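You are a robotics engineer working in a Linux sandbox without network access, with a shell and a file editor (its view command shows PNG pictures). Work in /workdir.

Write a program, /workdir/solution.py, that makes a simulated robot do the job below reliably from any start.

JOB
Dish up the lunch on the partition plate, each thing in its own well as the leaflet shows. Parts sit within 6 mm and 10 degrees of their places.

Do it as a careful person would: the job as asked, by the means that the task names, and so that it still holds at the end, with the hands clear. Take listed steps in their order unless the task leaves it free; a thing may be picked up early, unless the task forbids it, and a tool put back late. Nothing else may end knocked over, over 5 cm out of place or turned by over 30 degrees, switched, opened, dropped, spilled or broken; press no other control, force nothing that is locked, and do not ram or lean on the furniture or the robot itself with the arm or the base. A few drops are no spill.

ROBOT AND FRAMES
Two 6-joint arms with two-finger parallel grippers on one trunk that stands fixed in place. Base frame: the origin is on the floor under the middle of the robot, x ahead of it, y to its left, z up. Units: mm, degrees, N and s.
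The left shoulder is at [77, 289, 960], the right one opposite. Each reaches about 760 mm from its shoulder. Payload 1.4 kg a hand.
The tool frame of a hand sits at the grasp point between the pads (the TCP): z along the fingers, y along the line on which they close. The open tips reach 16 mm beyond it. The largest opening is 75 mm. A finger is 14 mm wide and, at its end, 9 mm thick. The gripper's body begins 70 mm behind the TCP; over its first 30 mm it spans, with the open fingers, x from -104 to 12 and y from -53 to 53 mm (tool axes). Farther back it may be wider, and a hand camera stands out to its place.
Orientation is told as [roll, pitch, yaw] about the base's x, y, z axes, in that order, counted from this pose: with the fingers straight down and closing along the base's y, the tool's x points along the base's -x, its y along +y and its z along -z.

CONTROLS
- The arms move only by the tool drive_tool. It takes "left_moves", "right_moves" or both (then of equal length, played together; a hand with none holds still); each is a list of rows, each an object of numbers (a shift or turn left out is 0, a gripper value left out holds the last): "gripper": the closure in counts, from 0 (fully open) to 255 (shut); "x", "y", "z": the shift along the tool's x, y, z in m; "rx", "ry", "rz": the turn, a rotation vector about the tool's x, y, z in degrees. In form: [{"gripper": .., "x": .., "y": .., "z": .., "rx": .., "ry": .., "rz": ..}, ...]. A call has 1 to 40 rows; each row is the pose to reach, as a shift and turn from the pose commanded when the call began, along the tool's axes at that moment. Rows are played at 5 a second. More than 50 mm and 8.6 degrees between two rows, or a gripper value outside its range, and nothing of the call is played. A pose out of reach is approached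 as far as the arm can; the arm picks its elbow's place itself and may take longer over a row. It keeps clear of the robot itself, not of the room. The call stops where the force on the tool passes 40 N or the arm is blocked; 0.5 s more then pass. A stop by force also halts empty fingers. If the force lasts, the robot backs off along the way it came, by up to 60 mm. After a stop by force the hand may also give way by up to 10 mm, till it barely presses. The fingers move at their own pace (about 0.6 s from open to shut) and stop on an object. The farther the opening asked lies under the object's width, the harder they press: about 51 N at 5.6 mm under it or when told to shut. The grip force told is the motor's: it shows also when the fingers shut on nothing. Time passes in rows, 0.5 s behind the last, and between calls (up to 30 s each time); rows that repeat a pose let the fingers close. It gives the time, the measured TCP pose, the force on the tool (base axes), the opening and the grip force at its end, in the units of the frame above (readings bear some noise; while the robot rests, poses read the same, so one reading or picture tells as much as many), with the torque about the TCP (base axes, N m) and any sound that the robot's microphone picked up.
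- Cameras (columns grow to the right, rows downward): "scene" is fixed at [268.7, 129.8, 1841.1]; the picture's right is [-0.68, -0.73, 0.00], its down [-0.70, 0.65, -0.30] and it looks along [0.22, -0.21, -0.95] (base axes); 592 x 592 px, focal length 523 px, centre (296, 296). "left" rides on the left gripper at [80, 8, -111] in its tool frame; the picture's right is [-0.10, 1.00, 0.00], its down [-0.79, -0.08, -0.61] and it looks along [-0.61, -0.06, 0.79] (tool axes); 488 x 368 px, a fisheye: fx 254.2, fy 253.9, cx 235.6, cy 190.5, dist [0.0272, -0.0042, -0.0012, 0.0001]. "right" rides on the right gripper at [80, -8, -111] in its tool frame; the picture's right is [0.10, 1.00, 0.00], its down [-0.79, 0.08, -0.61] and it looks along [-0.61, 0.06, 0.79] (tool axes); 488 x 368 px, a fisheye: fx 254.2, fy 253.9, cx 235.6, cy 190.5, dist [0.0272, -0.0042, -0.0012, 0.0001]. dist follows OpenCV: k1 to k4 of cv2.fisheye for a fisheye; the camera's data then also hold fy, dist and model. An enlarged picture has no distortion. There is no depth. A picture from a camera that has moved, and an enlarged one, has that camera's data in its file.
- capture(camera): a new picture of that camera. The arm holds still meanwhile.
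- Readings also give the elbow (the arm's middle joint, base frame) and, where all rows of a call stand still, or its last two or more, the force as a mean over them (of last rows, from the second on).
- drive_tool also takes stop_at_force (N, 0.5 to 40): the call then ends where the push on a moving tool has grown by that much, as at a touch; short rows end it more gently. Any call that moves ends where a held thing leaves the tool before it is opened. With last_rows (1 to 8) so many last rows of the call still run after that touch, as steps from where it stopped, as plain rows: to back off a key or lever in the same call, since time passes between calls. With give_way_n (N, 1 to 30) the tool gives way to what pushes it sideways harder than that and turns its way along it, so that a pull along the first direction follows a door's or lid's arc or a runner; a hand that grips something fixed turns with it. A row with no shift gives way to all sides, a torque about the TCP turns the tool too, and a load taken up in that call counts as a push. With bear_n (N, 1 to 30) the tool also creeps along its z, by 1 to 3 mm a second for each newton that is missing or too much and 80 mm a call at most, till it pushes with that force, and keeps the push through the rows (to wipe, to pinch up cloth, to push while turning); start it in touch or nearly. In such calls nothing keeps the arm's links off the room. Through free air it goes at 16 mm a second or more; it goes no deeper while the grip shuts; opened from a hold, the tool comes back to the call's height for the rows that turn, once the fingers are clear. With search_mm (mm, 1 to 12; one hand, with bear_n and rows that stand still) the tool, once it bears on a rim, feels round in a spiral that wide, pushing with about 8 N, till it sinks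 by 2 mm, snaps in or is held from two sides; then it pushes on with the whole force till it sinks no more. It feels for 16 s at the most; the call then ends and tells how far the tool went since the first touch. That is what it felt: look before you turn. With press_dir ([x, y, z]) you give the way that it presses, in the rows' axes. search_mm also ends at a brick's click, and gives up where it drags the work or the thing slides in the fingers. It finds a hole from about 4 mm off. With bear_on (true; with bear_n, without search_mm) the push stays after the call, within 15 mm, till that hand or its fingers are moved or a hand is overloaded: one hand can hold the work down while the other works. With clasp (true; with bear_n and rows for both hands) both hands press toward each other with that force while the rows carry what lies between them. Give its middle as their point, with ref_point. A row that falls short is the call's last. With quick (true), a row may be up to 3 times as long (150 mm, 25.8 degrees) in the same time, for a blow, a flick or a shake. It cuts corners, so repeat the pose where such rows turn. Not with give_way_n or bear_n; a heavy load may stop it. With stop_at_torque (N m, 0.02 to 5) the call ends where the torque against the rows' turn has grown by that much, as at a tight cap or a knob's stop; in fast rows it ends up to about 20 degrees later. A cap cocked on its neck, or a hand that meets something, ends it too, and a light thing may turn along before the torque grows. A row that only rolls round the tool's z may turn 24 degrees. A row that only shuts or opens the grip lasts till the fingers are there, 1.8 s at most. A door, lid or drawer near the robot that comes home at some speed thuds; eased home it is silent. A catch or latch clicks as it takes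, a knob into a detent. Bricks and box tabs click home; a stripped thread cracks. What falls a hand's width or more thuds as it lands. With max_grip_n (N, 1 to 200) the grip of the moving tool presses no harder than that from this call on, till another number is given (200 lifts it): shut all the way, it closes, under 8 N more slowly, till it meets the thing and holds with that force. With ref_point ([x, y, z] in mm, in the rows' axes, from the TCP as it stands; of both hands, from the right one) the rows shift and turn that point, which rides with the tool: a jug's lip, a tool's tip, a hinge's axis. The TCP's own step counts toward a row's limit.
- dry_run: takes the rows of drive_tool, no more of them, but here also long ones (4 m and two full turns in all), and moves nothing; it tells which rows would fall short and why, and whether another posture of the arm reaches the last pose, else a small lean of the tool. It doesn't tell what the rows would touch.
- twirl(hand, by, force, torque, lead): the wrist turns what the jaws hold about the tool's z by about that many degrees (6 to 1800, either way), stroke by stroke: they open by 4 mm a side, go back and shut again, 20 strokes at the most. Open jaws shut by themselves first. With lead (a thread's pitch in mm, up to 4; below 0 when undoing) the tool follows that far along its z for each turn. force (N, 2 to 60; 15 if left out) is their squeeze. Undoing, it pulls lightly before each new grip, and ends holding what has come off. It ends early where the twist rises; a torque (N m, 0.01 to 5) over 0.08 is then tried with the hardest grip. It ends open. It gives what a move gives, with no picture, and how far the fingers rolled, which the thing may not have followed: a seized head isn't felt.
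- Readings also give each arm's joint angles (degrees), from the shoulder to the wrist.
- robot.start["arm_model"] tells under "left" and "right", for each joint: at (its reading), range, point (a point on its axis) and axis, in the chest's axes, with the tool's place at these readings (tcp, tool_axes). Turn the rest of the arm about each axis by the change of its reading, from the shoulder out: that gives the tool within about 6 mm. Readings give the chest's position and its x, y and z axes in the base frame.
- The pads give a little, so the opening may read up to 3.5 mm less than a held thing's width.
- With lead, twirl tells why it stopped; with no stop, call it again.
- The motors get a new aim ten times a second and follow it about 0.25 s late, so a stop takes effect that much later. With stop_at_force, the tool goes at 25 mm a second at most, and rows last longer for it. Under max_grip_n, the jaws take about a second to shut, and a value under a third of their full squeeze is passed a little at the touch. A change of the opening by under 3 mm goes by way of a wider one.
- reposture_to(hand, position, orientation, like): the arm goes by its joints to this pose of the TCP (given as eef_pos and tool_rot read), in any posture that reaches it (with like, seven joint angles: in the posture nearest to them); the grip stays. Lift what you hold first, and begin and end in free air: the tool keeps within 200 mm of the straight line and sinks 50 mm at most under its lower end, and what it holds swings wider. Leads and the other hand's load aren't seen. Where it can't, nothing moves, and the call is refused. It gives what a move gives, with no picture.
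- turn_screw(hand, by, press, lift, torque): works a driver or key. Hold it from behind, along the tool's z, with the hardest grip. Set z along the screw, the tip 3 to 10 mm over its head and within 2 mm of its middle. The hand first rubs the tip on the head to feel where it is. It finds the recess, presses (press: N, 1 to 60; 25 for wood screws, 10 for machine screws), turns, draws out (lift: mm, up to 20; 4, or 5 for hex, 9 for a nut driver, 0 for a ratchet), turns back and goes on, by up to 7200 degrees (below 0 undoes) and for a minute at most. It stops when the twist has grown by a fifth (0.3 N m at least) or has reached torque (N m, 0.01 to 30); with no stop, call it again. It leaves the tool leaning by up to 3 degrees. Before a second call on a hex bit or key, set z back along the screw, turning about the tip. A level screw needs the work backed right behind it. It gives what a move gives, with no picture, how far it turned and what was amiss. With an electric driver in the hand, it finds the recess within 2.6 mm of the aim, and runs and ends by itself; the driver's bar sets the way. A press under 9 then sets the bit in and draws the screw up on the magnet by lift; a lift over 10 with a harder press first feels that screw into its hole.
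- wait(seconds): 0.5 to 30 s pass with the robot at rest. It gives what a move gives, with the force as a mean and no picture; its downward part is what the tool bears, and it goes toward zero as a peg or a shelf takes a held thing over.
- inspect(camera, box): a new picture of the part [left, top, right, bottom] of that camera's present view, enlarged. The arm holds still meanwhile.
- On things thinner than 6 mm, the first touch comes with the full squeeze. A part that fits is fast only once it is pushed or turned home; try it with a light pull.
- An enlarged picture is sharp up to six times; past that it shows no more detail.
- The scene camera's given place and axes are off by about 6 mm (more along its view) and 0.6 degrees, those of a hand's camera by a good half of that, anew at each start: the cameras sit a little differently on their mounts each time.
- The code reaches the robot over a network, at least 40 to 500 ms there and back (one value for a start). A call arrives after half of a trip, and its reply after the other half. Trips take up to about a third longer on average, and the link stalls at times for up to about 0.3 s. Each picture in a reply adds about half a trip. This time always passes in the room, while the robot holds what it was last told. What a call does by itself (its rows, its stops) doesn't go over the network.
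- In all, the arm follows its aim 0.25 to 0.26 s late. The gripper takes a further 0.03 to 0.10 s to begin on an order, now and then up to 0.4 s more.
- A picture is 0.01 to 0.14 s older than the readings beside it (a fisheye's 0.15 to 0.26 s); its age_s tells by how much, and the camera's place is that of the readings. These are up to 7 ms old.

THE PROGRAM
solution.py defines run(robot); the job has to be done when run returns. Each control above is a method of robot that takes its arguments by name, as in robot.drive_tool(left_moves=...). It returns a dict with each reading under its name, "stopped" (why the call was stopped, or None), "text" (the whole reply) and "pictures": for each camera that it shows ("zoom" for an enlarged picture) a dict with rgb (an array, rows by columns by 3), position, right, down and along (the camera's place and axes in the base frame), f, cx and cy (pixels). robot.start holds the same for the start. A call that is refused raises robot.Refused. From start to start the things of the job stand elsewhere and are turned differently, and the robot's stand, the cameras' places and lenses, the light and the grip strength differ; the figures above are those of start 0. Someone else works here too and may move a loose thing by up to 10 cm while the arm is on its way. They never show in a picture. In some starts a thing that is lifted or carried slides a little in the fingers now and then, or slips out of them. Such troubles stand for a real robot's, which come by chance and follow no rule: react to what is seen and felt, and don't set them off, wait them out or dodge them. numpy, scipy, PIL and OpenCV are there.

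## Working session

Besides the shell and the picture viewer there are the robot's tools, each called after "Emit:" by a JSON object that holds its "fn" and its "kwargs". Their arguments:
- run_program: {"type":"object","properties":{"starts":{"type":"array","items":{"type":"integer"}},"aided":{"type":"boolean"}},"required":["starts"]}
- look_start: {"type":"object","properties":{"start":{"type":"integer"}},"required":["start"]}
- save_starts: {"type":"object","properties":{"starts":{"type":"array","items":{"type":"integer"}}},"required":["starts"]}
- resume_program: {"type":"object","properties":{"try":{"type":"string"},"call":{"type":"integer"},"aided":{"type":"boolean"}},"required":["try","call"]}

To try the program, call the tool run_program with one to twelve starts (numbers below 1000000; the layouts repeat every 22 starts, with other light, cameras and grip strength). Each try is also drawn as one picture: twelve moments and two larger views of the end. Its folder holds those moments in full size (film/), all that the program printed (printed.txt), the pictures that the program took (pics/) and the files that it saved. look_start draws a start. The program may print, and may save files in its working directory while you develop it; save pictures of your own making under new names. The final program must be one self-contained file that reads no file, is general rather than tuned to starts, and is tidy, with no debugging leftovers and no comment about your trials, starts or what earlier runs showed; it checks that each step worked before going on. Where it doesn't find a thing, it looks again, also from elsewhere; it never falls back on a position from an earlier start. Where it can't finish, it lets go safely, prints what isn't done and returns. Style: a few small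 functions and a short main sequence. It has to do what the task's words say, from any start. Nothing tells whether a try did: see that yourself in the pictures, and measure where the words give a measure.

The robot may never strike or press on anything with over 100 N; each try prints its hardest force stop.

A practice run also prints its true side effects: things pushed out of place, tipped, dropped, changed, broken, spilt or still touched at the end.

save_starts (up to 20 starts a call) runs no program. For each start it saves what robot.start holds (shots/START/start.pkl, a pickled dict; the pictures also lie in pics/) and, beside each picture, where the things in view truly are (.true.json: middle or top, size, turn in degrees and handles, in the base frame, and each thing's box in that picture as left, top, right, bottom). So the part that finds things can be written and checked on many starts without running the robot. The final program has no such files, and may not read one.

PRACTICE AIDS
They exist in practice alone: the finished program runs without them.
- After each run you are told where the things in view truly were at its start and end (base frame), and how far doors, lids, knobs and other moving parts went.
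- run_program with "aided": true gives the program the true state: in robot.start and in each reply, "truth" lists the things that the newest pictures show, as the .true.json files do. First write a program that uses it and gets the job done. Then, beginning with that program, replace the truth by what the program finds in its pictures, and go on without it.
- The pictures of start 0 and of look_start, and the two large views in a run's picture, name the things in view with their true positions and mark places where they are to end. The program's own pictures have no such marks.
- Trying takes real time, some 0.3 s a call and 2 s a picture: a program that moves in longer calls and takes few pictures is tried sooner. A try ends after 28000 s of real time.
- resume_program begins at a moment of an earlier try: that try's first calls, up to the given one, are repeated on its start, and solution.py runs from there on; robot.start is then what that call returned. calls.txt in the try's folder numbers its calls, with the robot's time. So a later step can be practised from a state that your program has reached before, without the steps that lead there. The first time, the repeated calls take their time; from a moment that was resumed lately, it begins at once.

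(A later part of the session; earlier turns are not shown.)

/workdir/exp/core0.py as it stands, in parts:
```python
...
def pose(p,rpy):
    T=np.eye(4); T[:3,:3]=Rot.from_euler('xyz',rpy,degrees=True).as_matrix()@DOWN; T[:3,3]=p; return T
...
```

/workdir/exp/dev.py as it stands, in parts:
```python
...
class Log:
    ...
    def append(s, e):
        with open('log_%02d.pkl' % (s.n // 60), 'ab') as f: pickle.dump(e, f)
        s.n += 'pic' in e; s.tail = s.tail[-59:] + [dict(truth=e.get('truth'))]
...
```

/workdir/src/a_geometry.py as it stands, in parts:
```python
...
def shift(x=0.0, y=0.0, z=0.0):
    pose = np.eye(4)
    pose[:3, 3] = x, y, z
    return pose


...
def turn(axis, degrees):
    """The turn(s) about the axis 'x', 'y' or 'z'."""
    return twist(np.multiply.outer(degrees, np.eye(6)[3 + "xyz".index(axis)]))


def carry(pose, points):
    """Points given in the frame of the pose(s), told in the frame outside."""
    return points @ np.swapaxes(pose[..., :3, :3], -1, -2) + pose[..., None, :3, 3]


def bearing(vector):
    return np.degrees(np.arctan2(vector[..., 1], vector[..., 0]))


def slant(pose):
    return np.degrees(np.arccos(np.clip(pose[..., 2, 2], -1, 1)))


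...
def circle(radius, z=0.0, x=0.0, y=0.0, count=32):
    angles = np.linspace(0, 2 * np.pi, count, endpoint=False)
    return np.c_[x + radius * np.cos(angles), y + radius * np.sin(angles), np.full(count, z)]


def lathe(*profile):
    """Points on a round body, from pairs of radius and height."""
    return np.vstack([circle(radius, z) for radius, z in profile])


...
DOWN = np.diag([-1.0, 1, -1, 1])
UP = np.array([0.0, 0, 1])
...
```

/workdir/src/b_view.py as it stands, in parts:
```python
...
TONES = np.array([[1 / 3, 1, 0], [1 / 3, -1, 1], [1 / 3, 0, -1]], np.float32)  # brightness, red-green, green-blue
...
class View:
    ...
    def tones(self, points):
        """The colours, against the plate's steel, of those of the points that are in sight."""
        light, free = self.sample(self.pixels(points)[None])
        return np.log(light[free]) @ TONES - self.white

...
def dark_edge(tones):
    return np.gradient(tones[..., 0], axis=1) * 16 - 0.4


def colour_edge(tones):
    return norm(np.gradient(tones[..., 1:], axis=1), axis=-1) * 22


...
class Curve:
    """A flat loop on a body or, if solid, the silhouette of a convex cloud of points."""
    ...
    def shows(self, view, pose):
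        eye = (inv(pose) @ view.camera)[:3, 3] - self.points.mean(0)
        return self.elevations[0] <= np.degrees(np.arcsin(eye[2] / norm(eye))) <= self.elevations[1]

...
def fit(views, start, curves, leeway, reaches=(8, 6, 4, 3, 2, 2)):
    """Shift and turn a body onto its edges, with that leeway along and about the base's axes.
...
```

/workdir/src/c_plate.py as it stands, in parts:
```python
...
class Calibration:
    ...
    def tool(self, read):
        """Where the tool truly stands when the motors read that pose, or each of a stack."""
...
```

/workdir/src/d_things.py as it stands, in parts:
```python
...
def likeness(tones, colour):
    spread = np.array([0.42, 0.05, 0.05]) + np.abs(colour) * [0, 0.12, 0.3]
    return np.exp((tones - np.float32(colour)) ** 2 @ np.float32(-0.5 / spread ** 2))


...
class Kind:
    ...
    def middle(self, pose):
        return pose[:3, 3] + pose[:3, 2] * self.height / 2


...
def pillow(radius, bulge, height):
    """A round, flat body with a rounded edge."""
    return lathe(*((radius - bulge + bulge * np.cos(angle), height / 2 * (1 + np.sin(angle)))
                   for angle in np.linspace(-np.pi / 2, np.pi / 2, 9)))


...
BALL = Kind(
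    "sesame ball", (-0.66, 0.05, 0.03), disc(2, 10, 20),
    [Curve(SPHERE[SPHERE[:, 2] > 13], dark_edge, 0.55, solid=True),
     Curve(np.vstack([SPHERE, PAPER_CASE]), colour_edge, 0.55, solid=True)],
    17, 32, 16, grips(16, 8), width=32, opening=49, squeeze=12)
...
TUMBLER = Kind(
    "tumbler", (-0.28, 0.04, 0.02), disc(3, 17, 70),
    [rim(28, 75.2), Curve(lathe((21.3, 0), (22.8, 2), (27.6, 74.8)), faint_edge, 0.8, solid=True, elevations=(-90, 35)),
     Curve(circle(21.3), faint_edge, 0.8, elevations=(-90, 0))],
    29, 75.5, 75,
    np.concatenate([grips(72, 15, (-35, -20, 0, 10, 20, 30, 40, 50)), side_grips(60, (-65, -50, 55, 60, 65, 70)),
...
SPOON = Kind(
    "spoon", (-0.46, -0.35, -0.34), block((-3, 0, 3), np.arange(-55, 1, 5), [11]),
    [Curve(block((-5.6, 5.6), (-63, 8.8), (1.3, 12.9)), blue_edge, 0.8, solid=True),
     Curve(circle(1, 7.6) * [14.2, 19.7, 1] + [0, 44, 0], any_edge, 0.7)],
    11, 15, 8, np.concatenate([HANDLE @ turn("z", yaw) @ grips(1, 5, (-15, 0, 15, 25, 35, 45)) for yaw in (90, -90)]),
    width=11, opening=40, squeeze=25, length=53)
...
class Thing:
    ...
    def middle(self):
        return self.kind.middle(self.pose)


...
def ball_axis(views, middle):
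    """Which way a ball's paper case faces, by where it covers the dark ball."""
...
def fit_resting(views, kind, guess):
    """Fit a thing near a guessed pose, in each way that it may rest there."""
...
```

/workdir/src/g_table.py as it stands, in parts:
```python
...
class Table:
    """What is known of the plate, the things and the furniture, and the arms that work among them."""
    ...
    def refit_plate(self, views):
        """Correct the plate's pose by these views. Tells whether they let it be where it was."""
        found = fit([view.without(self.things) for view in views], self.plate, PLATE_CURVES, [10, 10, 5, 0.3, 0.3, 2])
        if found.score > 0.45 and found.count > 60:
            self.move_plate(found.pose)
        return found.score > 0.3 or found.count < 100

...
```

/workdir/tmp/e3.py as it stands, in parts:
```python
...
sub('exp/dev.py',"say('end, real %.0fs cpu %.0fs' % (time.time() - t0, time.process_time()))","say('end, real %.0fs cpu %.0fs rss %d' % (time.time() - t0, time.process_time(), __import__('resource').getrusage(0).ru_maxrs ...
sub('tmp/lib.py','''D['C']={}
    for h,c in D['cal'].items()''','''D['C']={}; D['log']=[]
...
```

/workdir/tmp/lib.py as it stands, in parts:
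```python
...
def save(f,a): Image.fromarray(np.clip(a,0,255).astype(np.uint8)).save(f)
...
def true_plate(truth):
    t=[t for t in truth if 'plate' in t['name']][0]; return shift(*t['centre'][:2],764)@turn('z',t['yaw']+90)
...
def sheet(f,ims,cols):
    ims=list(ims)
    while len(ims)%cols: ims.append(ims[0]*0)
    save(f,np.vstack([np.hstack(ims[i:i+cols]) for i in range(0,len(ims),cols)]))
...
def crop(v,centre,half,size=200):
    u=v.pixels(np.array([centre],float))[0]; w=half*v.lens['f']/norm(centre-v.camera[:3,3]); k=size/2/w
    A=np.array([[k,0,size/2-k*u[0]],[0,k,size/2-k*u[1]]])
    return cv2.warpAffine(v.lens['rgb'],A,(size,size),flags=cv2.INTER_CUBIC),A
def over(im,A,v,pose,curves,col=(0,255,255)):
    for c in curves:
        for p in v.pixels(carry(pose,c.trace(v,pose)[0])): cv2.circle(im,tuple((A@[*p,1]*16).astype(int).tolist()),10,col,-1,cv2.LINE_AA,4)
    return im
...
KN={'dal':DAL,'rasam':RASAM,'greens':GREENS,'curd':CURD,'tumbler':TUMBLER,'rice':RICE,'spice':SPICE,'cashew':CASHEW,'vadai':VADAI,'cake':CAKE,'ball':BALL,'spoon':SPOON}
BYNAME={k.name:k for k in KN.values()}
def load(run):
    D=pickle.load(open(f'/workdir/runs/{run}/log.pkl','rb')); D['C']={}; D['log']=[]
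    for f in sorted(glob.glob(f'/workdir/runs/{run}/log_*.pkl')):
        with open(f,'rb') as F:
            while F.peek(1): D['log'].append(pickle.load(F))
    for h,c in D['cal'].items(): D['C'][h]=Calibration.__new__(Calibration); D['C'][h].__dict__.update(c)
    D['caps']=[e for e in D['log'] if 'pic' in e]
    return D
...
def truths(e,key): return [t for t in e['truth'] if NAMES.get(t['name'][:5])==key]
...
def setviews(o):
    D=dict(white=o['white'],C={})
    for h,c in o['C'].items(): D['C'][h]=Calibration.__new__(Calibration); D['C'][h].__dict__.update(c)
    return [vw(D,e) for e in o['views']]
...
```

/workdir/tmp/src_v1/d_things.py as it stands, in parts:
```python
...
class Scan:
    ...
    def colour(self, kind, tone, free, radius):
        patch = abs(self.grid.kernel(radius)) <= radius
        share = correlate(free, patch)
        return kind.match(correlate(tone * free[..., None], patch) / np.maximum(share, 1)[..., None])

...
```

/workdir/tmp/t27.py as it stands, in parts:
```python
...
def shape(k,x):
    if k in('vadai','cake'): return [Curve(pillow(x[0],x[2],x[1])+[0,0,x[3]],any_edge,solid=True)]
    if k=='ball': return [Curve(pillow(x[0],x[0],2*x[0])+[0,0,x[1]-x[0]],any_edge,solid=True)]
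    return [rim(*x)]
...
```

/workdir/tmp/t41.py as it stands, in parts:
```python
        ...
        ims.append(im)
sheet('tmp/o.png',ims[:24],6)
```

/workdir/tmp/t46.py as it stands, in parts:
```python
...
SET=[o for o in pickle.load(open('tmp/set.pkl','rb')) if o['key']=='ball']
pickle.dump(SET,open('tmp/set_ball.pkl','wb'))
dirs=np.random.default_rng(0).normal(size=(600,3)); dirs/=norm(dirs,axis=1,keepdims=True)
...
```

```bash
cd /workdir && export OMP_NUM_THREADS=1; R=$(cd runs; echo 015_start*); (python3 tmp/t43.py $R | grep -A14 '^vadai\|^jagg\|^spoon\|^tumb\|^rice' | grep -v '^--' | cut -c1-100 > tmp/o1.txt) & NOMINAL=1 python3 tmp/bench.py all; wait; cat tmp/o1.txt
```

```text
ball     mat          n19 score min 0.49 med 0.88 | col min 0.87 | xy med 3.1 max 6.5 | z med 1.8 max 6.7 | tilt max 82
ball     well         n11 score min 0.58 med 0.82 | col min 0.94 | xy med 0.7 max 3.1 | z med -0.0 max 5.9 | tilt max 99
cake     mat          n14 score min 0.80 med 0.98 | col min 0.84 | xy med 2.2 max 4.6 | z med 2.4 max 3.5 | tilt max 1
cake     stack        n10 score min 1.12 med 1.18 | col min 0.94 | xy med 1.0 max 2.1 | z med -0.0 max 0.0 | tilt max 0
cake     well         n 6 score min 0.94 med 1.08 | col min 0.96 | xy med 0.6 max 1.0 | z med 0.0 max 0.0 | tilt max 0
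cashew   mat          n 7 score min 1.02 med 1.05 | col min 0.96 | xy med 2.5 max 5.5 | z med -1.4 max 3.3 | tilt max 0
cashew   well         n 6 score min 1.13 med 1.21 | col min 0.97 | xy med 0.5 max 1.0 | z med -0.1 max 0.2 | tilt max 0
curd     mat          n 6 score min 0.80 med 0.95 | col min 0.77 | xy med 3.4 max 6.5 | z med 0.2 max 0.7 | tilt max 0
curd     plate        n 1 score min 0.53 med 0.53 | col min 0.98 | xy med 0.6 max 0.6 | z med -0.6 max 0.6 | tilt max 0
curd     well         n 7 score min 0.66 med 0.84 | col min 0.91 | xy med 1.1 max 1.4 | z med 0.1 max 0.1 | tilt max 0
dal      mat          n 5 score min 0.81 med 0.89 | col min 0.75 | xy med 2.0 max 4.0 | z med 0.2 max 2.1 | tilt max 0
dal      well         n 8 score min 0.98 med 1.02 | col min 0.80 | xy med 0.8 max 3.0 | z med 0.1 max 0.2 | tilt max 0
greens   mat          n 4 score min 0.78 med 0.99 | col min 0.72 | xy med 1.4 max 4.1 | z med -0.2 max 1.4 | tilt max 0
greens   well         n 7 score min 0.84 med 1.08 | col min 0.71 | xy med 0.8 max 1.8 | z med 0.2 max 0.2 | tilt max 0
rasam    mat          n14 score min 0.08 med 0.72 | col min 0.08 | xy med 2.2 max 3.7 | z med 0.6 max 2.6 | tilt max 1
rasam    well         n 6 score min 1.05 med 1.08 | col min 0.87 | xy med 1.4 max 2.6 | z med 0.1 max 0.2 | tilt max 0
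rice     mat          n23 score min 0.58 med 0.83 | col min 0.86 | xy med 3.2 max 4.9 | z med -1.1 max 1.9 | tilt max 0
rice     well         n 5 score min 0.56 med 0.68 | col min 0.94 | xy med 0.6 max 1.5 | z med 0.0 max 0.1 | tilt max 0
spice    mat          n 7 score min 0.99 med 1.06 | col min 0.98 | xy med 1.4 max 2.6 | z med -1.8 max 4.0 | tilt max 0
spice    well         n 7 score min 1.04 med 1.15 | col min 0.99 | xy med 0.5 max 1.5 | z med -0.1 max 0.2 | tilt max 0
spoon    mat          n 9 score min 0.23 med 1.15 | col min 0.60 | xy med 2.0 max 26.8 | z med -0.8 max 3.0 | tilt max 2
spoon    well         n 6 score min 0.84 med 1.02 | col min 0.93 | xy med 0.5 max 1.4 | z med 0.5 max 0.5 | tilt max 0
tumbler  lying-mat    n 1 score min 0.40 med 0.40 | col min 0.97 | xy med 11.6 max 11.6 | z med -0.7 max 0.7 | tilt max 0
tumbler  lying-plate  n 4 score min 0.50 med 0.58 | col min 0.81 | xy med 0.8 max 2.1 | z med 0.9 max 1.1 | tilt max 1
tumbler  mat          n 5 score min 0.69 med 0.85 | col min 0.95 | xy med 1.4 max 1.6 | z med 0.1 max 1.7 | tilt max 0
tumbler  well         n 6 score min 0.70 med 0.93 | col min 0.92 | xy med 0.8 max 2.2 | z med 0.7 max 0.8 | tilt max 1
vadai    mat          n13 score min 0.39 med 0.93 | col min 0.60 | xy med 2.3 max 4.8 | z med -0.9 max 4.6 | tilt max 1
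vadai    plate        n 2 score min 1.01 med 1.02 | col min 0.99 | xy med 1.1 max 1.4 | z med -1.7 max 1.7 | tilt max 0
vadai    stack        n 9 score min 1.01 med 1.19 | col min 0.91 | xy med 0.9 max 1.5 | z med 0.5 max 0.5 | tilt max 0
vadai    well         n 6 score min 0.97 med 1.08 | col min 0.93 | xy med 1.0 max 1.9 | z med 0.5 max 0.5 | tilt max 0
vadai
    start0    779 lean  45 final [-3.4  0.9 -0.5] t0  held-err [ 3.2 -1.3  0.1]
    start0    838 lean  45 final [-2.1  1.2 -0.5] t0  held-err [ 0.7 -1.2  0.8]
    start11   364 lean   0 final [-0.4  0.  -0.5] t0  held-err [ 0.8  0.8 -0.7]
    start11   427 lean  45 final [-4.3  1.3 -0.5] t0  held-err [ 4.7 -1.2 -1.9]
    start11   448 lean  10 final [-1.4  1.  -0.5] t0  held-err [ 2.5 -0.5 -1.4]
    start4    585 lean   8 final [-0.7 -1.9 -0.5] t0  held-err [ 0.6  0.8 -0.8]
    start4    647 lean  10 final [ 1.5  0.5 -0.5] t0  held-err [-0.4  0.4  0.2]
    start6    609 lean  36 final [-0.7  1.6 -0.5] t0  held-err [ 1.2 -0.3 -0.5]
    start6    670 lean  36 final [-3.7  4.5 -0.5] t0  held-err [ 2.1 -0.9 -1.4]
    start6    694 lean   0 final [-2.4  0.  -0.5] t0  held-err [ 2.3  0.6 -1.3]
    start7    419 lean  36 final [-2.6  0.1 -0.5] t0  held-err [ 3.  -0.2 -1.7]
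    start7    482 lean  45 final [-6.6  2.  -0.5] t0  held-err [ 4.6 -0.7 -1.3]
    start7    504 lean  11 final [-0.8  0.3 -0.5] t0  held-err [-0.2 -0.3 -0.8]
    start9    350 lean  20 final [-0.7  3.1 -0.5] t0  held-err [ 0.4 -1.1  0. ]
jaggery cake
    start0    807 lean  31 final [-1.7  2.1  0. ] t0  held-err [ 0.3 -0.6  1. ]
    start0    867 lean  34 final [0.7 0.9 0. ] t0  held-err [0.4 0.  0.6]
    start11   397 lean  30 final [-1.8 -0.2  0. ] t0  held-err [0.6 0.4 0.2]
    start11   477 lean  35 final [-1.   1.2  0. ] t0  held-err [ 0.7  0.1 -0.2]
    start4    614 lean  47 final [ 0.5 -1.7  0. ] t0  held-err [-1.1  0.6  1. ]
    start4    676 lean  52 final [-2.2  1.3  0. ] t0  held-err [ 2.6 -2.1 -1.3]
    start4    697 lean   0 final [ 0.7 -0.9  0. ] t0  held-err [-0.1  2.  -0.1]
    start6    640 lean  26 final [0.3 1.1 0. ] t0  held-err [-1.5 -0.1  1.2]
    start6    723 lean  25 final [-1.3  2.4  0. ] t0  held-err [ 0.3 -0.2 -0.3]
    start7    451 lean  36 final [-1.  -3.3  0. ] t0  held-err [0.6 1.6 2. ]
    start7    536 lean  36 final [-0.6  0.7  0. ] t0  held-err [-1.1 -0.5  0.8]
    start7    739 lean  10 final [-1.6  1.   0. ] t0  held-err [-0.6 -0.9  0. ]
    start9    375 lean  26 final [-1.6  2.1  0. ] t0  held-err [-0.8 -0.2  0.6]
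    start9    431 lean  30 final [-0.1  4.3  0. ] t0  held-err [ 1.  -1.2 -0.3]
spoon
    start0    896 lean  14 final [ 3.   1.  -0.5] t0  held-err [-1.3 -0.5  1.7]
    start11   506 lean  26 final [-2.   1.  -0.5] t0  held-err [ 0.7 -0.4  1.3]
    start4    726 lean  45 final [ 1.1 -3.  -0.5] t0  held-err [-1.5  2.4  2.3]
    start6    752 lean   0 final [ 1.  -0.  -0.5] t0  held-err [-1.   0.8 -0.1]
    start7    565 lean  25 final [-0.9 -1.  -0.5] t0  held-err [0.7 2.3 3.7]
    start9    460 lean  15 final [ 2.1 -0.8 -0.5] t0  held-err [-1.5  1.1  2.8]
sesame ball
    start0    949 lean  24 final [ 1.  -0.2  0. ] t0  held-err [-0.6  0.9  2. ]
    start0    978 lean   0 final [ 2. -0.  0.] t0  held-err [-1.4  0.3  4.8]
    start11   536 lean  35 final [2.1 0.9 0. ] t0  held-err [-6.1 -1.7  2.8]
    start4    756 lean  45 final [ 2.2 -0.1  0. ] t0  held-err [-2.  -0.7  0.5]
    start4    782 lean   0 final [2. 0. 0.] t0  held-err [-3.3 -0.1  4.9]
    start6    799 lean  30 final [2.2 0.5 0. ] t0  held-err [-4.8 -1.   2.1]
    start6    826 lean  12 final [2.  0.4 0. ] t0  held-err [-2.7 -0.1  4.9]
tumbler
    start11   226 lean  38 final [-0.2 -0.2 -0.8] t0  held-err [-0.5 -1.  -0.1]
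    start4    451 lean  61 final [-1.8  0.9 -0.8] t0  held-err [-2.4  1.8 -2.8]
    start6    490 lean  60 final [ 1.2 -0.3 -0.8] t0  held-err [0.1 0.8 0.1]
    start7    213 lean  40 final [-0.1 -0.3 -0.7] t0  held-err [-0.2 -0.   0. ]
    start9    240 lean  51 final [-1.9 -1.2 -0.8] t0  held-err [1.4 1.6 1.9]
rice bowl
    start11   260 lean  19 final [0.2 0.4 0. ] t0  held-err [ 0.  -0.2 -0. ]
    start4    483 lean  22 final [0.3 1.5 0. ] t0  held-err [-0.4 -1.3  1.4]
    start6    522 lean  21 final [1.1 0.1 0. ] t0  held-err [ 0.4 -0.4  1.2]
    start7    330 lean  19 final [ 0.9 -0.6  0. ] t0  held-err [-0.3  0.3 -0.5]
    start9    271 lean  17 final [ 0.6 -0.1  0. ] t0  held-err [-0.3 -0.2  0.4]
```

```bash
cd /workdir && export OMP_NUM_THREADS=1; cat > tmp/t54.py <<'EOF'
# per-view patch colours of the true things
exec(open('tmp/lib.py').read())
out=[]
for o in pickle.load(open('tmp/set.pkl','rb')):
    kind,t,W=KN[o['key']],o['t'],o['W']
    if kind in(SPOON,TUMBLER): continue
    V=setviews(o); c=carry(W,np.array([t['centre']]))[0]
    f=fit_resting(V,kind,shift(*c-UP*kind.height/2))
    out.append((o['key'],o['run'],o['call'],[v.tones(carry(f.pose,kind.patch)) for v in V]))
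pickle.dump(out,open('tmp/col.pkl','wb'))
EOF
python3 tmp/t54.py; cat > tmp/t55.py <<'EOF'
exec(open('tmp/lib.py').read())
import matplotlib; matplotlib.use('Agg'); import matplotlib.pyplot as plt
C=pickle.load(open('tmp/col.pkl','rb')); f,ax=plt.subplots(1,2,figsize=(13,6))
for i,k in enumerate(k for k in KN if any(c[0]==k for c in C)):
    P=np.array([t.mean(0) for c in C if c[0]==k for t in c[3] if len(t)>20])
    for a,(x,y) in zip(ax,((1,2),(1,0))): a.plot(P[:,x],P[:,y],'.',color='C%d'%i,label=k); a.plot(KN[k].colour[x],KN[k].colour[y],'*',color='C%d'%i,ms=18,mec='k')
ax[0].legend(); ax[0].set_xlabel('rg'); ax[0].set_ylabel('gb'); ax[1].set_ylabel('L'); plt.tight_layout(); plt.savefig('tmp/o.png',dpi=90)
EOF
python3 tmp/t55.py
```

```text
Traceback (most recent call last):
  File "/workdir/tmp/t55.py", line 2, in <module>
    import matplotlib; matplotlib.use('Agg'); import matplotlib.pyplot as plt
    ^^^^^^^^^^^^^^^^^
ModuleNotFoundError: No module named 'matplotlib'
```

```bash
cd /workdir && export OMP_NUM_THREADS=1; cat > tmp/t55.py <<'EOF'
exec(open('tmp/lib.py').read())
C=pickle.load(open('tmp/col.pkl','rb')); im=np.full((620,1300,3),255,np.uint8)
cols=[(220,170,0),(220,0,0),(0,160,0),(120,120,120),(0,180,200),(200,0,200),(0,0,255),(255,120,0),(110,50,0),(0,0,0)]
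m=[lambda p:(int(260+p[1]*450),int(560-p[2]*380)),lambda p:(int(900+p[1]*450),int(200-p[0]*300))]
for i,k in enumerate(k for k in KN if any(c[0]==k for c in C)):
    P=np.array([t.mean(0) for c in C if c[0]==k for t in c[3] if len(t)>20])
    for f in m:
        for p in P: cv2.circle(im,f(p),3,cols[i],-1)
        cv2.circle(im,f(KN[k].colour),9,cols[i],2)
    cv2.putText(im,k,(5,20+20*i),0,.6,cols[i],2)
for f in m: cv2.drawMarker(im,f([0,0,0]),(0,0,0),0,600,1)
save('tmp/o.png',im)
EOF
python3 tmp/t55.py
```

```text
(no output)
```

View /workdir/tmp/o.png

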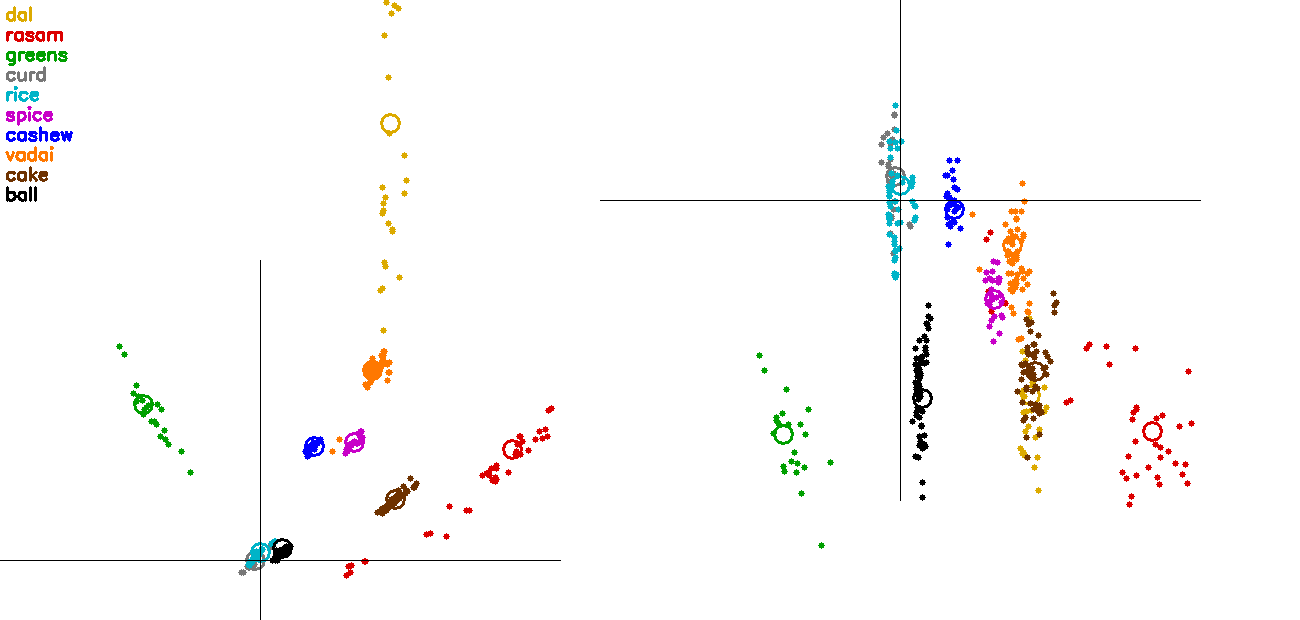

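```bash
cd /workdir && export OMP_NUM_THREADS=1; cat > tmp/t56.py <<'EOF'
exec(open('tmp/lib.py').read())
C=pickle.load(open('tmp/col.pkl','rb'))
def glazed(colour,g,lamp): return np.log(np.exp(colour@inv(TONES))+np.outer(g,lamp))@TONES
P={k:np.array([t.mean(0) for c in C if c[0]==k for t in c[3] if len(t)>20]+[np.vstack(c[3]).mean(0) for c in C if c[0]==k]) for k in KN if any(c[0]==k for c in C)}
for lamp in [(1,1,1),(.85,1,1.2),(.8,1,1.3)]:
  for base in [dict(dal=(-.7,.29,1.3),rasam=(-.85,.6,.35),greens=(-.85,-.28,.47))]:
    for k in base:
        G=np.array([0,.05,.12,.25,.5]); cols=glazed(base[k],G,lamp)
        sc={o:np.max([likeness(P[o],c)**.5*(1-.5*g) for c,g in zip(cols,G)],0) for o in P}
        print(lamp,k,'own',np.sort(sc[k])[[0,1,3,len(sc[k])//2]],'others',{o:round(float(sc[o].max()),2) for o in P if o!=k and sc[o].max()>.3})
print(cols)
for k in P: print(k,np.sort(likeness(P[k],KN[k].colour)**.5)[[0,1,3,len(P[k])//2]],{o:round(float((likeness(P[o],KN[k].colour)**.5).max()),2) for o in P if o!=k and (likeness(P[o],KN[k].colour)**.5).max()>.3}, np.median(P[k],0))
EOF
python3 tmp/t56.py
```

```text
(1, 1, 1) dal own [0.56 0.66 0.69 0.87] others {'spice': 0.48, 'cashew': 0.49, 'vadai': 0.71}
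(1, 1, 1) rasam own [0.18 0.21 0.22 0.87] others {'cake': 0.8}
(1, 1, 1) greens own [0.52 0.57 0.78 0.92] others {}
(0.85, 1, 1.2) dal own [0.58 0.68 0.69 0.88] others {'spice': 0.54, 'cashew': 0.68, 'vadai': 0.71}
(0.85, 1, 1.2) rasam own [0.49 0.55 0.56 0.91] others {'cake': 0.7}
(0.85, 1, 1.2) greens own [0.49 0.51 0.78 0.91] others {}
(0.8, 1, 1.3) dal own [0.58 0.69 0.69 0.88] others {'spice': 0.56, 'cashew': 0.73, 'vadai': 0.69}
(0.8, 1, 1.3) rasam own [0.6  0.6  0.64 0.92] others {'cake': 0.65}
(0.8, 1, 1.3) greens own [0.48 0.49 0.78 0.9 ] others {}
[[-0.85 -0.28  0.47]
 [-0.73 -0.28  0.38]
 [-0.59 -0.27  0.29]
 [-0.37 -0.26  0.18]
 [-0.05 -0.25  0.05]]
dal [0.58 0.69 0.72 0.87] {'vadai': 0.49} [-0.71  0.29  0.95]
rasam [0.01 0.01 0.02 0.88] {'cake': 0.34} [-0.74  0.52  0.23]
greens [0.49 0.55 0.7  0.95] {} [-0.81 -0.25  0.4 ]
curd [0.75 0.77 0.8  0.95] {'rice': 1.0, 'ball': 0.52} [ 0.08 -0.02 -0.01]
rice [0.82 0.82 0.84 0.9 ] {'curd': 0.92, 'ball': 0.58} [-0.05 -0.01  0.01]
spice [0.97 0.97 0.97 0.99] {'cashew': 0.72, 'vadai': 0.94, 'cake': 0.54} [-0.32  0.21  0.31]
cashew [0.95 0.96 0.96 0.99] {'spice': 0.69, 'vadai': 0.9} [-0.    0.12  0.29]
vadai [0.54 0.6  0.86 0.98] {'dal': 0.46, 'spice': 0.79, 'cashew': 0.48, 'cake': 0.41} [-0.19  0.26  0.5 ]
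cake [0.83 0.84 0.85 0.97] {'rasam': 0.79, 'spice': 0.42} [-0.57  0.3   0.15]
ball [0.85 0.86 0.88 0.96] {'curd': 0.59, 'rice': 0.59} [-0.61  0.04  0.02]
```

```bash
cd /workdir && export OMP_NUM_THREADS=1; cat > tmp/t57.py <<'EOF'
# in-hand views over the plate with the true pose
exec(open('tmp/lib.py').read())
key=sys.argv[1]; ims=[]; kind=KN[key]; out=[]
for o in pickle.load(open('tmp/holds.pkl','rb')):
    if o['name']!=kind.name: continue
    V=setviews(o); l=o['views'][-1]; v=V[-1]
    if not any('plate' in t['name'] for t in l['truth']): continue
    W=l['plate']@inv(true_plate(l['truth'])); mid=kind.middle(v.tool@inv(l['after'][1]))
    c,tl=min([(carry(W,np.array([t['centre']]))[0],t['tilt']) for t in truths(l,key)],key=lambda c:norm(c[0]-mid))
    if tl>3: continue
    im,A=crop(v,c,kind.radius*1.5,300); p=shift(*c-UP*kind.height/2)
    ims.append((slant(v.tool@DOWN),np.vstack([im.copy(),over(im,A,v,p,[k for k in kind.curves if k.shows(v,p)])])))
ims.sort(key=lambda x:x[0]); ims=[ims[int(i)] for i in np.linspace(0,len(ims)-1,5)]; print([round(a) for a,_ in ims])
sheet('tmp/o.png',[i for _,i in ims],5)
EOF
python3 tmp/t57.py ball; cp tmp/o.png tmp/o1.png; python3 tmp/t57.py vadai
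```

```text
[0, 12, 25, 35, 45]
[0, 10, 20, 36, 46]
```

View /workdir/tmp/o1.png

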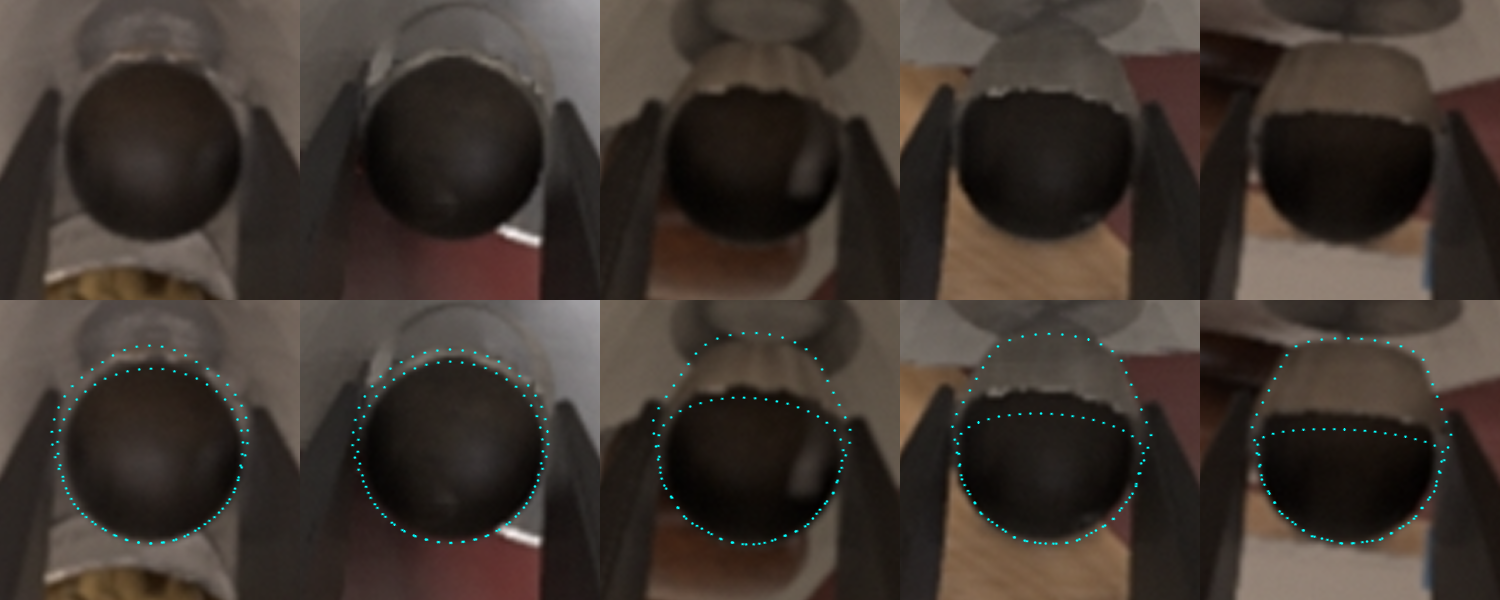

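View /workdir/tmp/o.png

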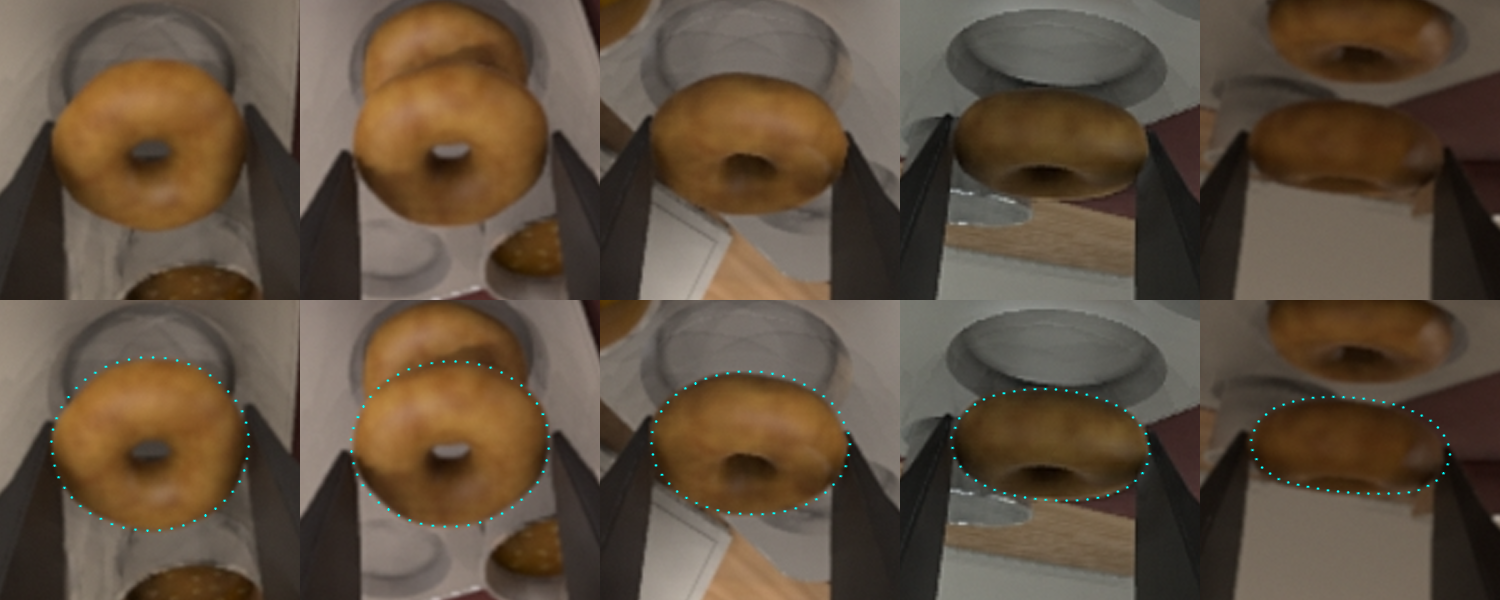

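```bash
cd /workdir && export OMP_NUM_THREADS=1; cat > tmp/shape.py <<'EOF'
# single views with true poses near the plate
exec(open('tmp/lib.py').read())
def samples(key):
    kind=KN[key]; out=[]
    for o in pickle.load(open('tmp/holds.pkl','rb')):
        if o['name']!=kind.name: continue
        V=setviews(o)
        for l,v in list(zip(o['views'],V))[-2:]:
            if not any('plate' in t['name'] for t in l['truth']) or not l['after']: continue
            W=l['plate']@inv(true_plate(l['truth'])); mid=kind.middle(v.tool@inv(l['after'][1]))
            c,tl=min([(carry(W,np.array([t['centre']]))[0],t['tilt']) for t in truths(l,key)],key=lambda c:norm(c[0]-mid))
            if tl<3 and c[2]>775+kind.height/2: out.append(('hand',[v],c))
    for o in pickle.load(open('tmp/set.pkl','rb')):
        if o['key']!=key or o['t']['tilt']>2 or o['ctx']=='stack': continue
        V=setviews(o); W=o['W']
        if o['ctx']!='mat':
            T=Table.__new__(Table); T.plate=o['plate']; T.things=[Thing(BYNAME[n],None,pose=p) for n,p,_ in o['things']]
            T.refit_plate(V); W=T.plate@inv(o['tplate'])
        out.append((o['ctx'],V,carry(W,np.array([o['t']['centre']]))[0]))
    return out
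def test(S,curves,h,label):
    R={}
    for ctx,V,c in S:
        g=shift(*c-UP*h/2); f=fit(V,shift(1.5,-1.5,0)@g,curves,[12,12,6,.01,.01,.01]); e=f.pose[:3,3]-g[:3,3]
        ray=c-np.mean([v.camera[:3,3] for v in V],0); ray/=norm(ray)
        R.setdefault(ctx,[]).append([f.score,e@ray,norm(e-ray*(e@ray)),e[2]])
    print(label,' | '.join('%s s %.2f/%.2f depth %.1f±%.1f side %.1f'%(k,np.min(r,0)[0],np.median(r,0)[0],np.mean(r,0)[1],np.std(r,0)[1],np.mean(r,0)[2]) for k,r in sorted(R.items()) if len(r)>3))
EOF
cat > tmp/t58.py <<'EOF'
exec(open('tmp/shape.py').read())
S=samples('ball'); test(S,BALL.curves,32,'old')
def cap(r,zc,cut): return lathe(*((r*np.cos(a),zc+r*np.sin(a)) for a in np.linspace(np.arcsin((cut-zc)/r),np.pi/2,9)))
for r,zc,cut in (15.3,16.3,13),(15,16.3,13),(15.3,16,12),(15.3,16.5,14),(15.6,16.2,13):
    test(S,[Curve(cap(r,zc,cut),dark_edge,.55,solid=True)],32,f'dark {r} {zc} {cut}')
    test(S,[Curve(cap(r,zc,cut),dark_edge,.55,solid=True),Curve(np.vstack([cap(r,zc,cut),lathe((11,0),(16,13))]),colour_edge,.55,solid=True)],32,f'both {r} {zc} {cut}')
EOF
cat > tmp/t59.py <<'EOF'
exec(open('tmp/shape.py').read())
for key,P in ('vadai',[(26.8,11.5,19),(26.3,11.5,19),(26.3,10,18.4),(25.8,10,18.4)]),('cake',[(26.8,3.5,16),(26.4,3.5,16),(26.4,2.5,15.5)]):
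    S=samples(key)
    for r,b,h in P: test(S,[Curve(pillow(r,b,h),any_edge,.8,solid=True)],h,f'{key} {r} {b} {h}')
for key in 'dal','curd','spice','rice':
    test(samples(key),KN[key].curves,KN[key].height,key)
EOF
python3 tmp/t58.py > tmp/o1.txt & python3 tmp/t59.py; wait; cat tmp/o1.txt
```

```text
vadai 26.8 11.5 19 hand s 0.69/0.97 depth 2.5±2.1 side 1.0 | mat s 0.66/1.05 depth 0.7±1.5 side 2.7 | well s 0.91/1.01 depth 2.3±0.8 side 0.9
vadai 26.3 11.5 19 hand s 0.69/0.97 depth 0.5±2.2 side 1.0 | mat s 0.65/1.04 depth -2.3±1.6 side 2.7 | well s 0.94/1.03 depth -1.0±0.7 side 0.8
vadai 26.3 10 18.4 hand s 0.70/0.97 depth 0.9±2.2 side 1.0 | mat s 0.66/1.04 depth -2.1±1.7 side 2.7 | well s 0.93/1.02 depth -0.8±0.9 side 0.8
vadai 25.8 10 18.4 hand s 0.69/0.96 depth -1.1±2.5 side 1.0 | mat s 0.64/0.99 depth -5.1±2.0 side 2.7 | well s 0.94/1.01 depth -4.0±0.7 side 0.7
cake 26.8 3.5 16 hand s 0.55/0.91 depth 2.1±1.9 side 1.0 | mat s 0.95/1.02 depth -2.5±1.1 side 2.5 | well s 0.77/0.95 depth 0.2±0.8 side 0.6
cake 26.4 3.5 16 hand s 0.58/0.88 depth 0.7±1.9 side 1.0 | mat s 0.91/1.02 depth -5.0±1.3 side 2.4 | well s 0.80/0.98 depth -2.2±0.7 side 0.6
cake 26.4 2.5 15.5 hand s 0.55/0.90 depth 1.7±2.1 side 1.0 | mat s 0.94/1.02 depth -4.2±1.2 side 2.4 | well s 0.77/0.94 depth -1.2±0.8 side 0.6
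dal hand s 0.54/0.80 depth -0.5±0.8 side 1.2 | mat s 1.02/1.07 depth -0.0±1.3 side 2.0 | well s 0.92/1.00 depth 0.3±0.9 side 1.0
curd hand s 0.42/0.67 depth 1.7±2.7 side 1.1 | mat s 1.00/1.01 depth 0.4±0.3 side 3.6 | well s 0.59/0.74 depth 1.2±0.6 side 0.9
spice hand s 0.74/0.81 depth -1.1±1.7 side 0.8 | mat s 1.02/1.08 depth 2.2±1.0 side 1.5 | well s 0.88/0.98 depth 0.2±0.3 side 0.8
rice hand s 0.43/0.51 depth 0.4±1.2 side 0.9 | mat s 0.87/0.91 depth 2.3±1.3 side 1.9 | well s 0.49/0.62 depth -0.8±0.2 side 0.7
old hand s 0.43/0.84 depth -7.9±5.1 side 1.3 | mat s 0.54/0.99 depth -2.0±1.7 side 3.0 | well s 0.55/0.77 depth 1.4±2.9 side 0.8
dark 15.3 16.3 13 hand s 1.24/1.39 depth -4.5±2.2 side 0.7 | mat s 0.53/0.86 depth -0.7±1.3 side 3.0 | well s 0.96/1.44 depth -1.0±1.7 side 0.7
both 15.3 16.3 13 hand s 0.81/0.94 depth -4.6±1.8 side 0.7 | mat s 0.51/0.81 depth -5.3±2.3 side 2.9 | well s 0.63/0.89 depth -0.6±1.9 side 0.7
dark 15 16.3 13 hand s 1.23/1.34 depth -6.7±2.2 side 0.7 | mat s 0.52/0.84 depth -1.8±1.7 side 3.1 | well s 1.01/1.40 depth -3.5±1.7 side 0.8
both 15 16.3 13 hand s 0.79/0.94 depth -6.6±2.0 side 0.7 | mat s 0.51/0.82 depth -6.9±2.7 side 3.0 | well s 0.63/0.88 depth -3.2±1.9 side 0.7
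dark 15.3 16 12 hand s 1.31/1.41 depth -2.8±3.1 side 0.9 | mat s 0.53/0.86 depth -0.7±1.3 side 3.0 | well s 1.00/1.46 depth -1.0±1.4 side 0.7
both 15.3 16 12 hand s 0.84/0.88 depth -4.1±2.2 side 0.8 | mat s 0.51/0.79 depth -5.5±2.4 side 2.9 | well s 0.64/0.90 depth -0.6±1.5 side 0.7
dark 15.3 16.5 14 hand s 1.19/1.41 depth -6.5±1.5 side 1.0 | mat s 0.53/0.86 depth -0.8±1.4 side 3.1 | well s 0.98/1.37 depth -1.2±1.9 side 0.8
both 15.3 16.5 14 hand s 0.80/0.89 depth -6.2±1.5 side 0.8 | mat s 0.51/0.82 depth -5.3±2.3 side 3.0 | well s 0.63/0.87 depth -0.8±2.1 side 0.8
dark 15.6 16.2 13 hand s 1.32/1.42 depth -2.6±2.1 side 0.7 | mat s 0.50/0.89 depth 0.5±1.2 side 3.0 | well s 0.88/1.38 depth 1.2±1.6 side 0.7
both 15.6 16.2 13 hand s 0.85/0.96 depth -3.0±1.5 side 0.7 | mat s 0.51/0.77 depth -3.8±2.1 side 2.9 | well s 0.60/0.87 depth 1.8±1.9 side 0.7
```

```bash
cd /workdir && export OMP_NUM_THREADS=1; cat > tmp/t58.py <<'EOF'
exec(open('tmp/shape.py').read())
S=samples('ball')
def cap(r,zc,cut): return lathe(*((r*np.cos(a),zc+r*np.sin(a)) for a in np.linspace(np.arcsin((cut-zc)/r),np.pi/2,9)))
def dark(k,o): return lambda t: np.gradient(t[...,0],axis=1)*k-o
def warm(k): return lambda t: np.gradient(t[...,1]+abs(t[...,2])*0,axis=1)*k
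def chroma(k): return lambda t: np.gradient(norm(t[...,1:],axis=-1),axis=1)*k
for r,zc,cut in (15.6,16,12),(15.7,16,12.5):
  for n,resp in dict(dark=dark_edge,mx=lambda t:np.maximum(dark_edge(t),colour_edge(t)),summ=lambda t:dark(16,.4)(t)+colour_edge(t),chroma=lambda t:dark(16,.3)(t)+chroma(25)(t),chroma2=lambda t:dark(16,.3)(t)+chroma(40)(t),dark0=dark(25,.2)).items():
    test(S,[Curve(cap(r,zc,cut),resp,.8,solid=True)],32,f'{n:7s} {r} {cut}')
EOF
python3 tmp/t58.py
```

```text
dark    15.6 12 hand s 1.01/1.09 depth -0.6±3.2 side 0.9 | mat s 0.34/0.61 depth 0.5±1.3 side 3.0 | well s 0.62/0.96 depth 1.3±1.3 side 0.7
mx      15.6 12 hand s 1.02/1.09 depth -0.6±3.2 side 0.9 | mat s 0.57/0.78 depth -4.0±3.8 side 2.9 | well s 0.66/0.99 depth 1.3±1.3 side 0.7
summ    15.6 12 hand s 1.02/1.11 depth -0.7±3.2 side 0.9 | mat s 0.53/0.91 depth -0.8±2.1 side 2.9 | well s 0.72/1.01 depth 1.5±1.3 side 0.7
chroma  15.6 12 hand s 0.93/1.05 depth -1.5±3.3 side 0.9 | mat s 0.50/0.68 depth -3.6±2.4 side 2.7 | well s 0.72/1.02 depth -1.1±0.8 side 0.7
chroma2 15.6 12 hand s 0.92/1.05 depth -2.9±3.5 side 0.9 | mat s 0.49/0.67 depth -5.0±3.2 side 2.8 | well s 0.77/1.03 depth -2.0±0.7 side 0.7
dark0   15.6 12 hand s 1.03/1.11 depth -0.6±3.2 side 0.9 | mat s 0.54/0.82 depth 1.1±2.0 side 3.0 | well s 0.79/1.06 depth 1.5±1.3 side 0.7
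dark    15.7 12.5 hand s 1.01/1.10 depth -1.1±2.5 side 0.8 | mat s 0.33/0.61 depth 0.8±1.2 side 3.0 | well s 0.59/0.94 depth 1.9±1.5 side 0.7
mx      15.7 12.5 hand s 1.01/1.10 depth -1.1±2.5 side 0.8 | mat s 0.60/0.79 depth -3.9±3.9 side 2.9 | well s 0.63/0.98 depth 1.9±1.5 side 0.7
summ    15.7 12.5 hand s 1.01/1.09 depth -1.2±2.5 side 0.8 | mat s 0.54/0.91 depth -0.2±2.0 side 2.9 | well s 0.69/0.98 depth 2.1±1.5 side 0.7
chroma  15.7 12.5 hand s 0.94/1.04 depth -2.1±2.6 side 0.8 | mat s 0.51/0.68 depth -3.3±2.3 side 2.7 | well s 0.71/1.00 depth -0.5±1.0 side 0.7
chroma2 15.7 12.5 hand s 0.90/1.02 depth -3.5±3.1 side 0.8 | mat s 0.50/0.68 depth -5.0±3.2 side 2.7 | well s 0.76/1.01 depth -1.3±0.9 side 0.7
dark0   15.7 12.5 hand s 1.01/1.11 depth -1.2±2.5 side 0.8 | mat s 0.53/0.82 depth 1.5±2.0 side 3.0 | well s 0.75/1.04 depth 2.1±1.5 side 0.7
```

```bash
cd /workdir && export OMP_NUM_THREADS=1; cat > tmp/t60.py <<'EOF'
exec(open('tmp/lib.py').read())
def cap(r,zc,cut): return lathe(*((r*np.cos(a),zc+r*np.sin(a)) for a in np.linspace(np.arcsin((cut-zc)/r),np.pi/2,9)))
curves=[Curve(cap(15.6,16,12),lambda t:dark_edge(t)+colour_edge(t),.8,solid=True)]
SET=pickle.load(open('tmp/set_ball.pkl','rb'))+[o for o in pickle.load(open('tmp/set.pkl','rb')) if o['key']=='ball']; ims=[]
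for o in SET:
    if o['key']!='ball': continue
    V=setviews(o); t=o['t']; c=carry(o['W'],np.array([t['centre']]))[0]; g=shift(*c+[1.5,-1.5,0])
    up=fit(V,g@shift(z=-16),curves,[12,12,4,.01,.01,.01])
    F=[fit(V,g@turn('z',y)@turn('y',70)@shift(z=-16),curves,[12,12,4,8,8,8]) for y in range(0,360,30)]
    b=max(F,key=lambda f:f.score); ax=ball_axis(V,BALL.middle(b.pose))
    if t['tilt']>5 or b.score>up.score-.05:
        print(o['run'],o['call'],o['ctx'],'t',t['tilt'],'yaw',t['yaw'],'up %.2f tilted %.2f t%.0f b%.0f'%(up.score,b.score,slant(b.pose),bearing(b.pose[:3,2])),'vote t%.0f b%.0f'%(np.degrees(np.arccos(ax[2])),bearing(ax)),BALL.middle(b.pose)-c)
        for v in V: im,A=crop(v,c,30,160); ims.append(over(im,A,v,b.pose,curves)); cv2.putText(ims[-1],'%d t%d'%(o['call'],t['tilt']),(3,12),0,.4,(255,255,0),1)
print(len(SET)); sheet('tmp/o.png',ims[:40],8)
EOF
python3 tmp/t60.py
```

```text
013_start1 588 mat t 0 yaw -85.0 up 0.99 tilted 0.99 t70 b-151 vote t0 b0 [ 2.87  0.12 -0.55]
013_start1 620 well t 0 yaw -119.0 up 1.03 tilted 1.01 t67 b150 vote t0 b0 [-1.81 -0.    1.62]
013_start1 644 plate t 30 yaw -9.0 up 1.00 tilted 0.95 t69 b151 vote t0 b0 [-0.51 -0.2   0.93]
013_start1 671 well t 0 yaw -78.0 up 1.06 tilted 1.04 t68 b150 vote t0 b0 [-1.67  1.41  1.06]
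013_start1 694 well t 0 yaw -153.0 up 1.07 tilted 1.06 t68 b150 vote t0 b0 [-1.04  0.3   1.04]
013_start1 721 well t 0 yaw 0.0 up 1.01 tilted 0.99 t71 b-121 vote t0 b0 [ 0.15  1.76 -1.48]
013_start2 1701 plate t 22 yaw -137.0 up 1.08 tilted 0.95 t65 b-150 vote t0 b0 [ 0.49 -3.26  0.61]
013_start2 1734 well t 70 yaw -137.0 up 1.02 tilted 1.13 t68 b150 vote t0 b0 [-0.05  1.86 -0.43]
013_start2 1744 well t 70 yaw -137.0 up 0.71 tilted 1.10 t72 b151 vote t68 b154 [-1.09  2.55 -0.4 ]
013_start2 1748 well t 70 yaw -137.0 up 0.74 tilted 1.05 t71 b151 vote t68 b154 [-0.81  0.68 -0.82]
013_start2 1875 well t 73 yaw 101.0 up 0.58 tilted 0.93 t66 b35 vote t81 b36 [ 0.25 -0.85 -0.58]
013_start2 1879 well t 73 yaw 101.0 up 0.56 tilted 0.75 t72 b32 vote t73 b38 [ 0.2   0.98 -2.58]
013_start2 1883 well t 73 yaw 101.0 up 0.69 tilted 1.12 t72 b36 vote t68 b28 [ 0.18  3.02 -3.46]
013_start8 513 mat t 72 yaw 72.0 up 0.79 tilted 1.03 t72 b158 vote t72 b163 [ 0.42 -1.53 -0.12]
013_start8 513 mat t 0 yaw -99.0 up 0.89 tilted 0.88 t65 b122 vote t0 b0 [ 0.17 -2.44  1.76]
013_start8 541 plate t 28 yaw 76.0 up 1.13 tilted 1.11 t68 b-120 vote t0 b0 [0.01 0.95 1.61]
015_start0 902 mat t 0 yaw -62.0 up 0.83 tilted 0.80 t74 b-90 vote t0 b0 [-4.05 -5.1  -1.56]
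015_start0 952 well t 0 yaw -69.0 up 0.86 tilted 0.81 t65 b149 vote t0 b0 [ 3.36 -2.15  1.5 ]
015_start0 980 well t 0 yaw 11.0 up 0.73 tilted 0.72 t63 b-177 vote t0 b0 [ 0.72 -1.08  3.08]
015_start6 801 well t 0 yaw 5.0 up 1.05 tilted 1.02 t67 b-118 vote t0 b0 [ 0.76 -0.14  1.27]
015_start7 73 mat t 0 yaw -141.0 up 0.58 tilted 0.56 t74 b-90 vote t0 b0 [ 0.4  -1.56 -0.85]
015_start7 595 well t 0 yaw 65.0 up 1.03 tilted 1.01 t69 b-90 vote t98 b-106 [1.5  1.92 0.66]
015_start7 599 mat t 0 yaw -141.0 up 0.52 tilted 0.49 t74 b-90 vote t0 b0 [ 3.11 -5.01 -1.96]
015_start7 745 well t 0 yaw 65.0 up 0.82 tilted 0.77 t74 b-92 vote t0 b0 [-0.85  0.08 -0.65]
015_start9 489 well t 0 yaw 86.0 up 0.96 tilted 0.91 t71 b-121 vote t67 b-111 [ 1.72 -0.82 -0.18]
63
```

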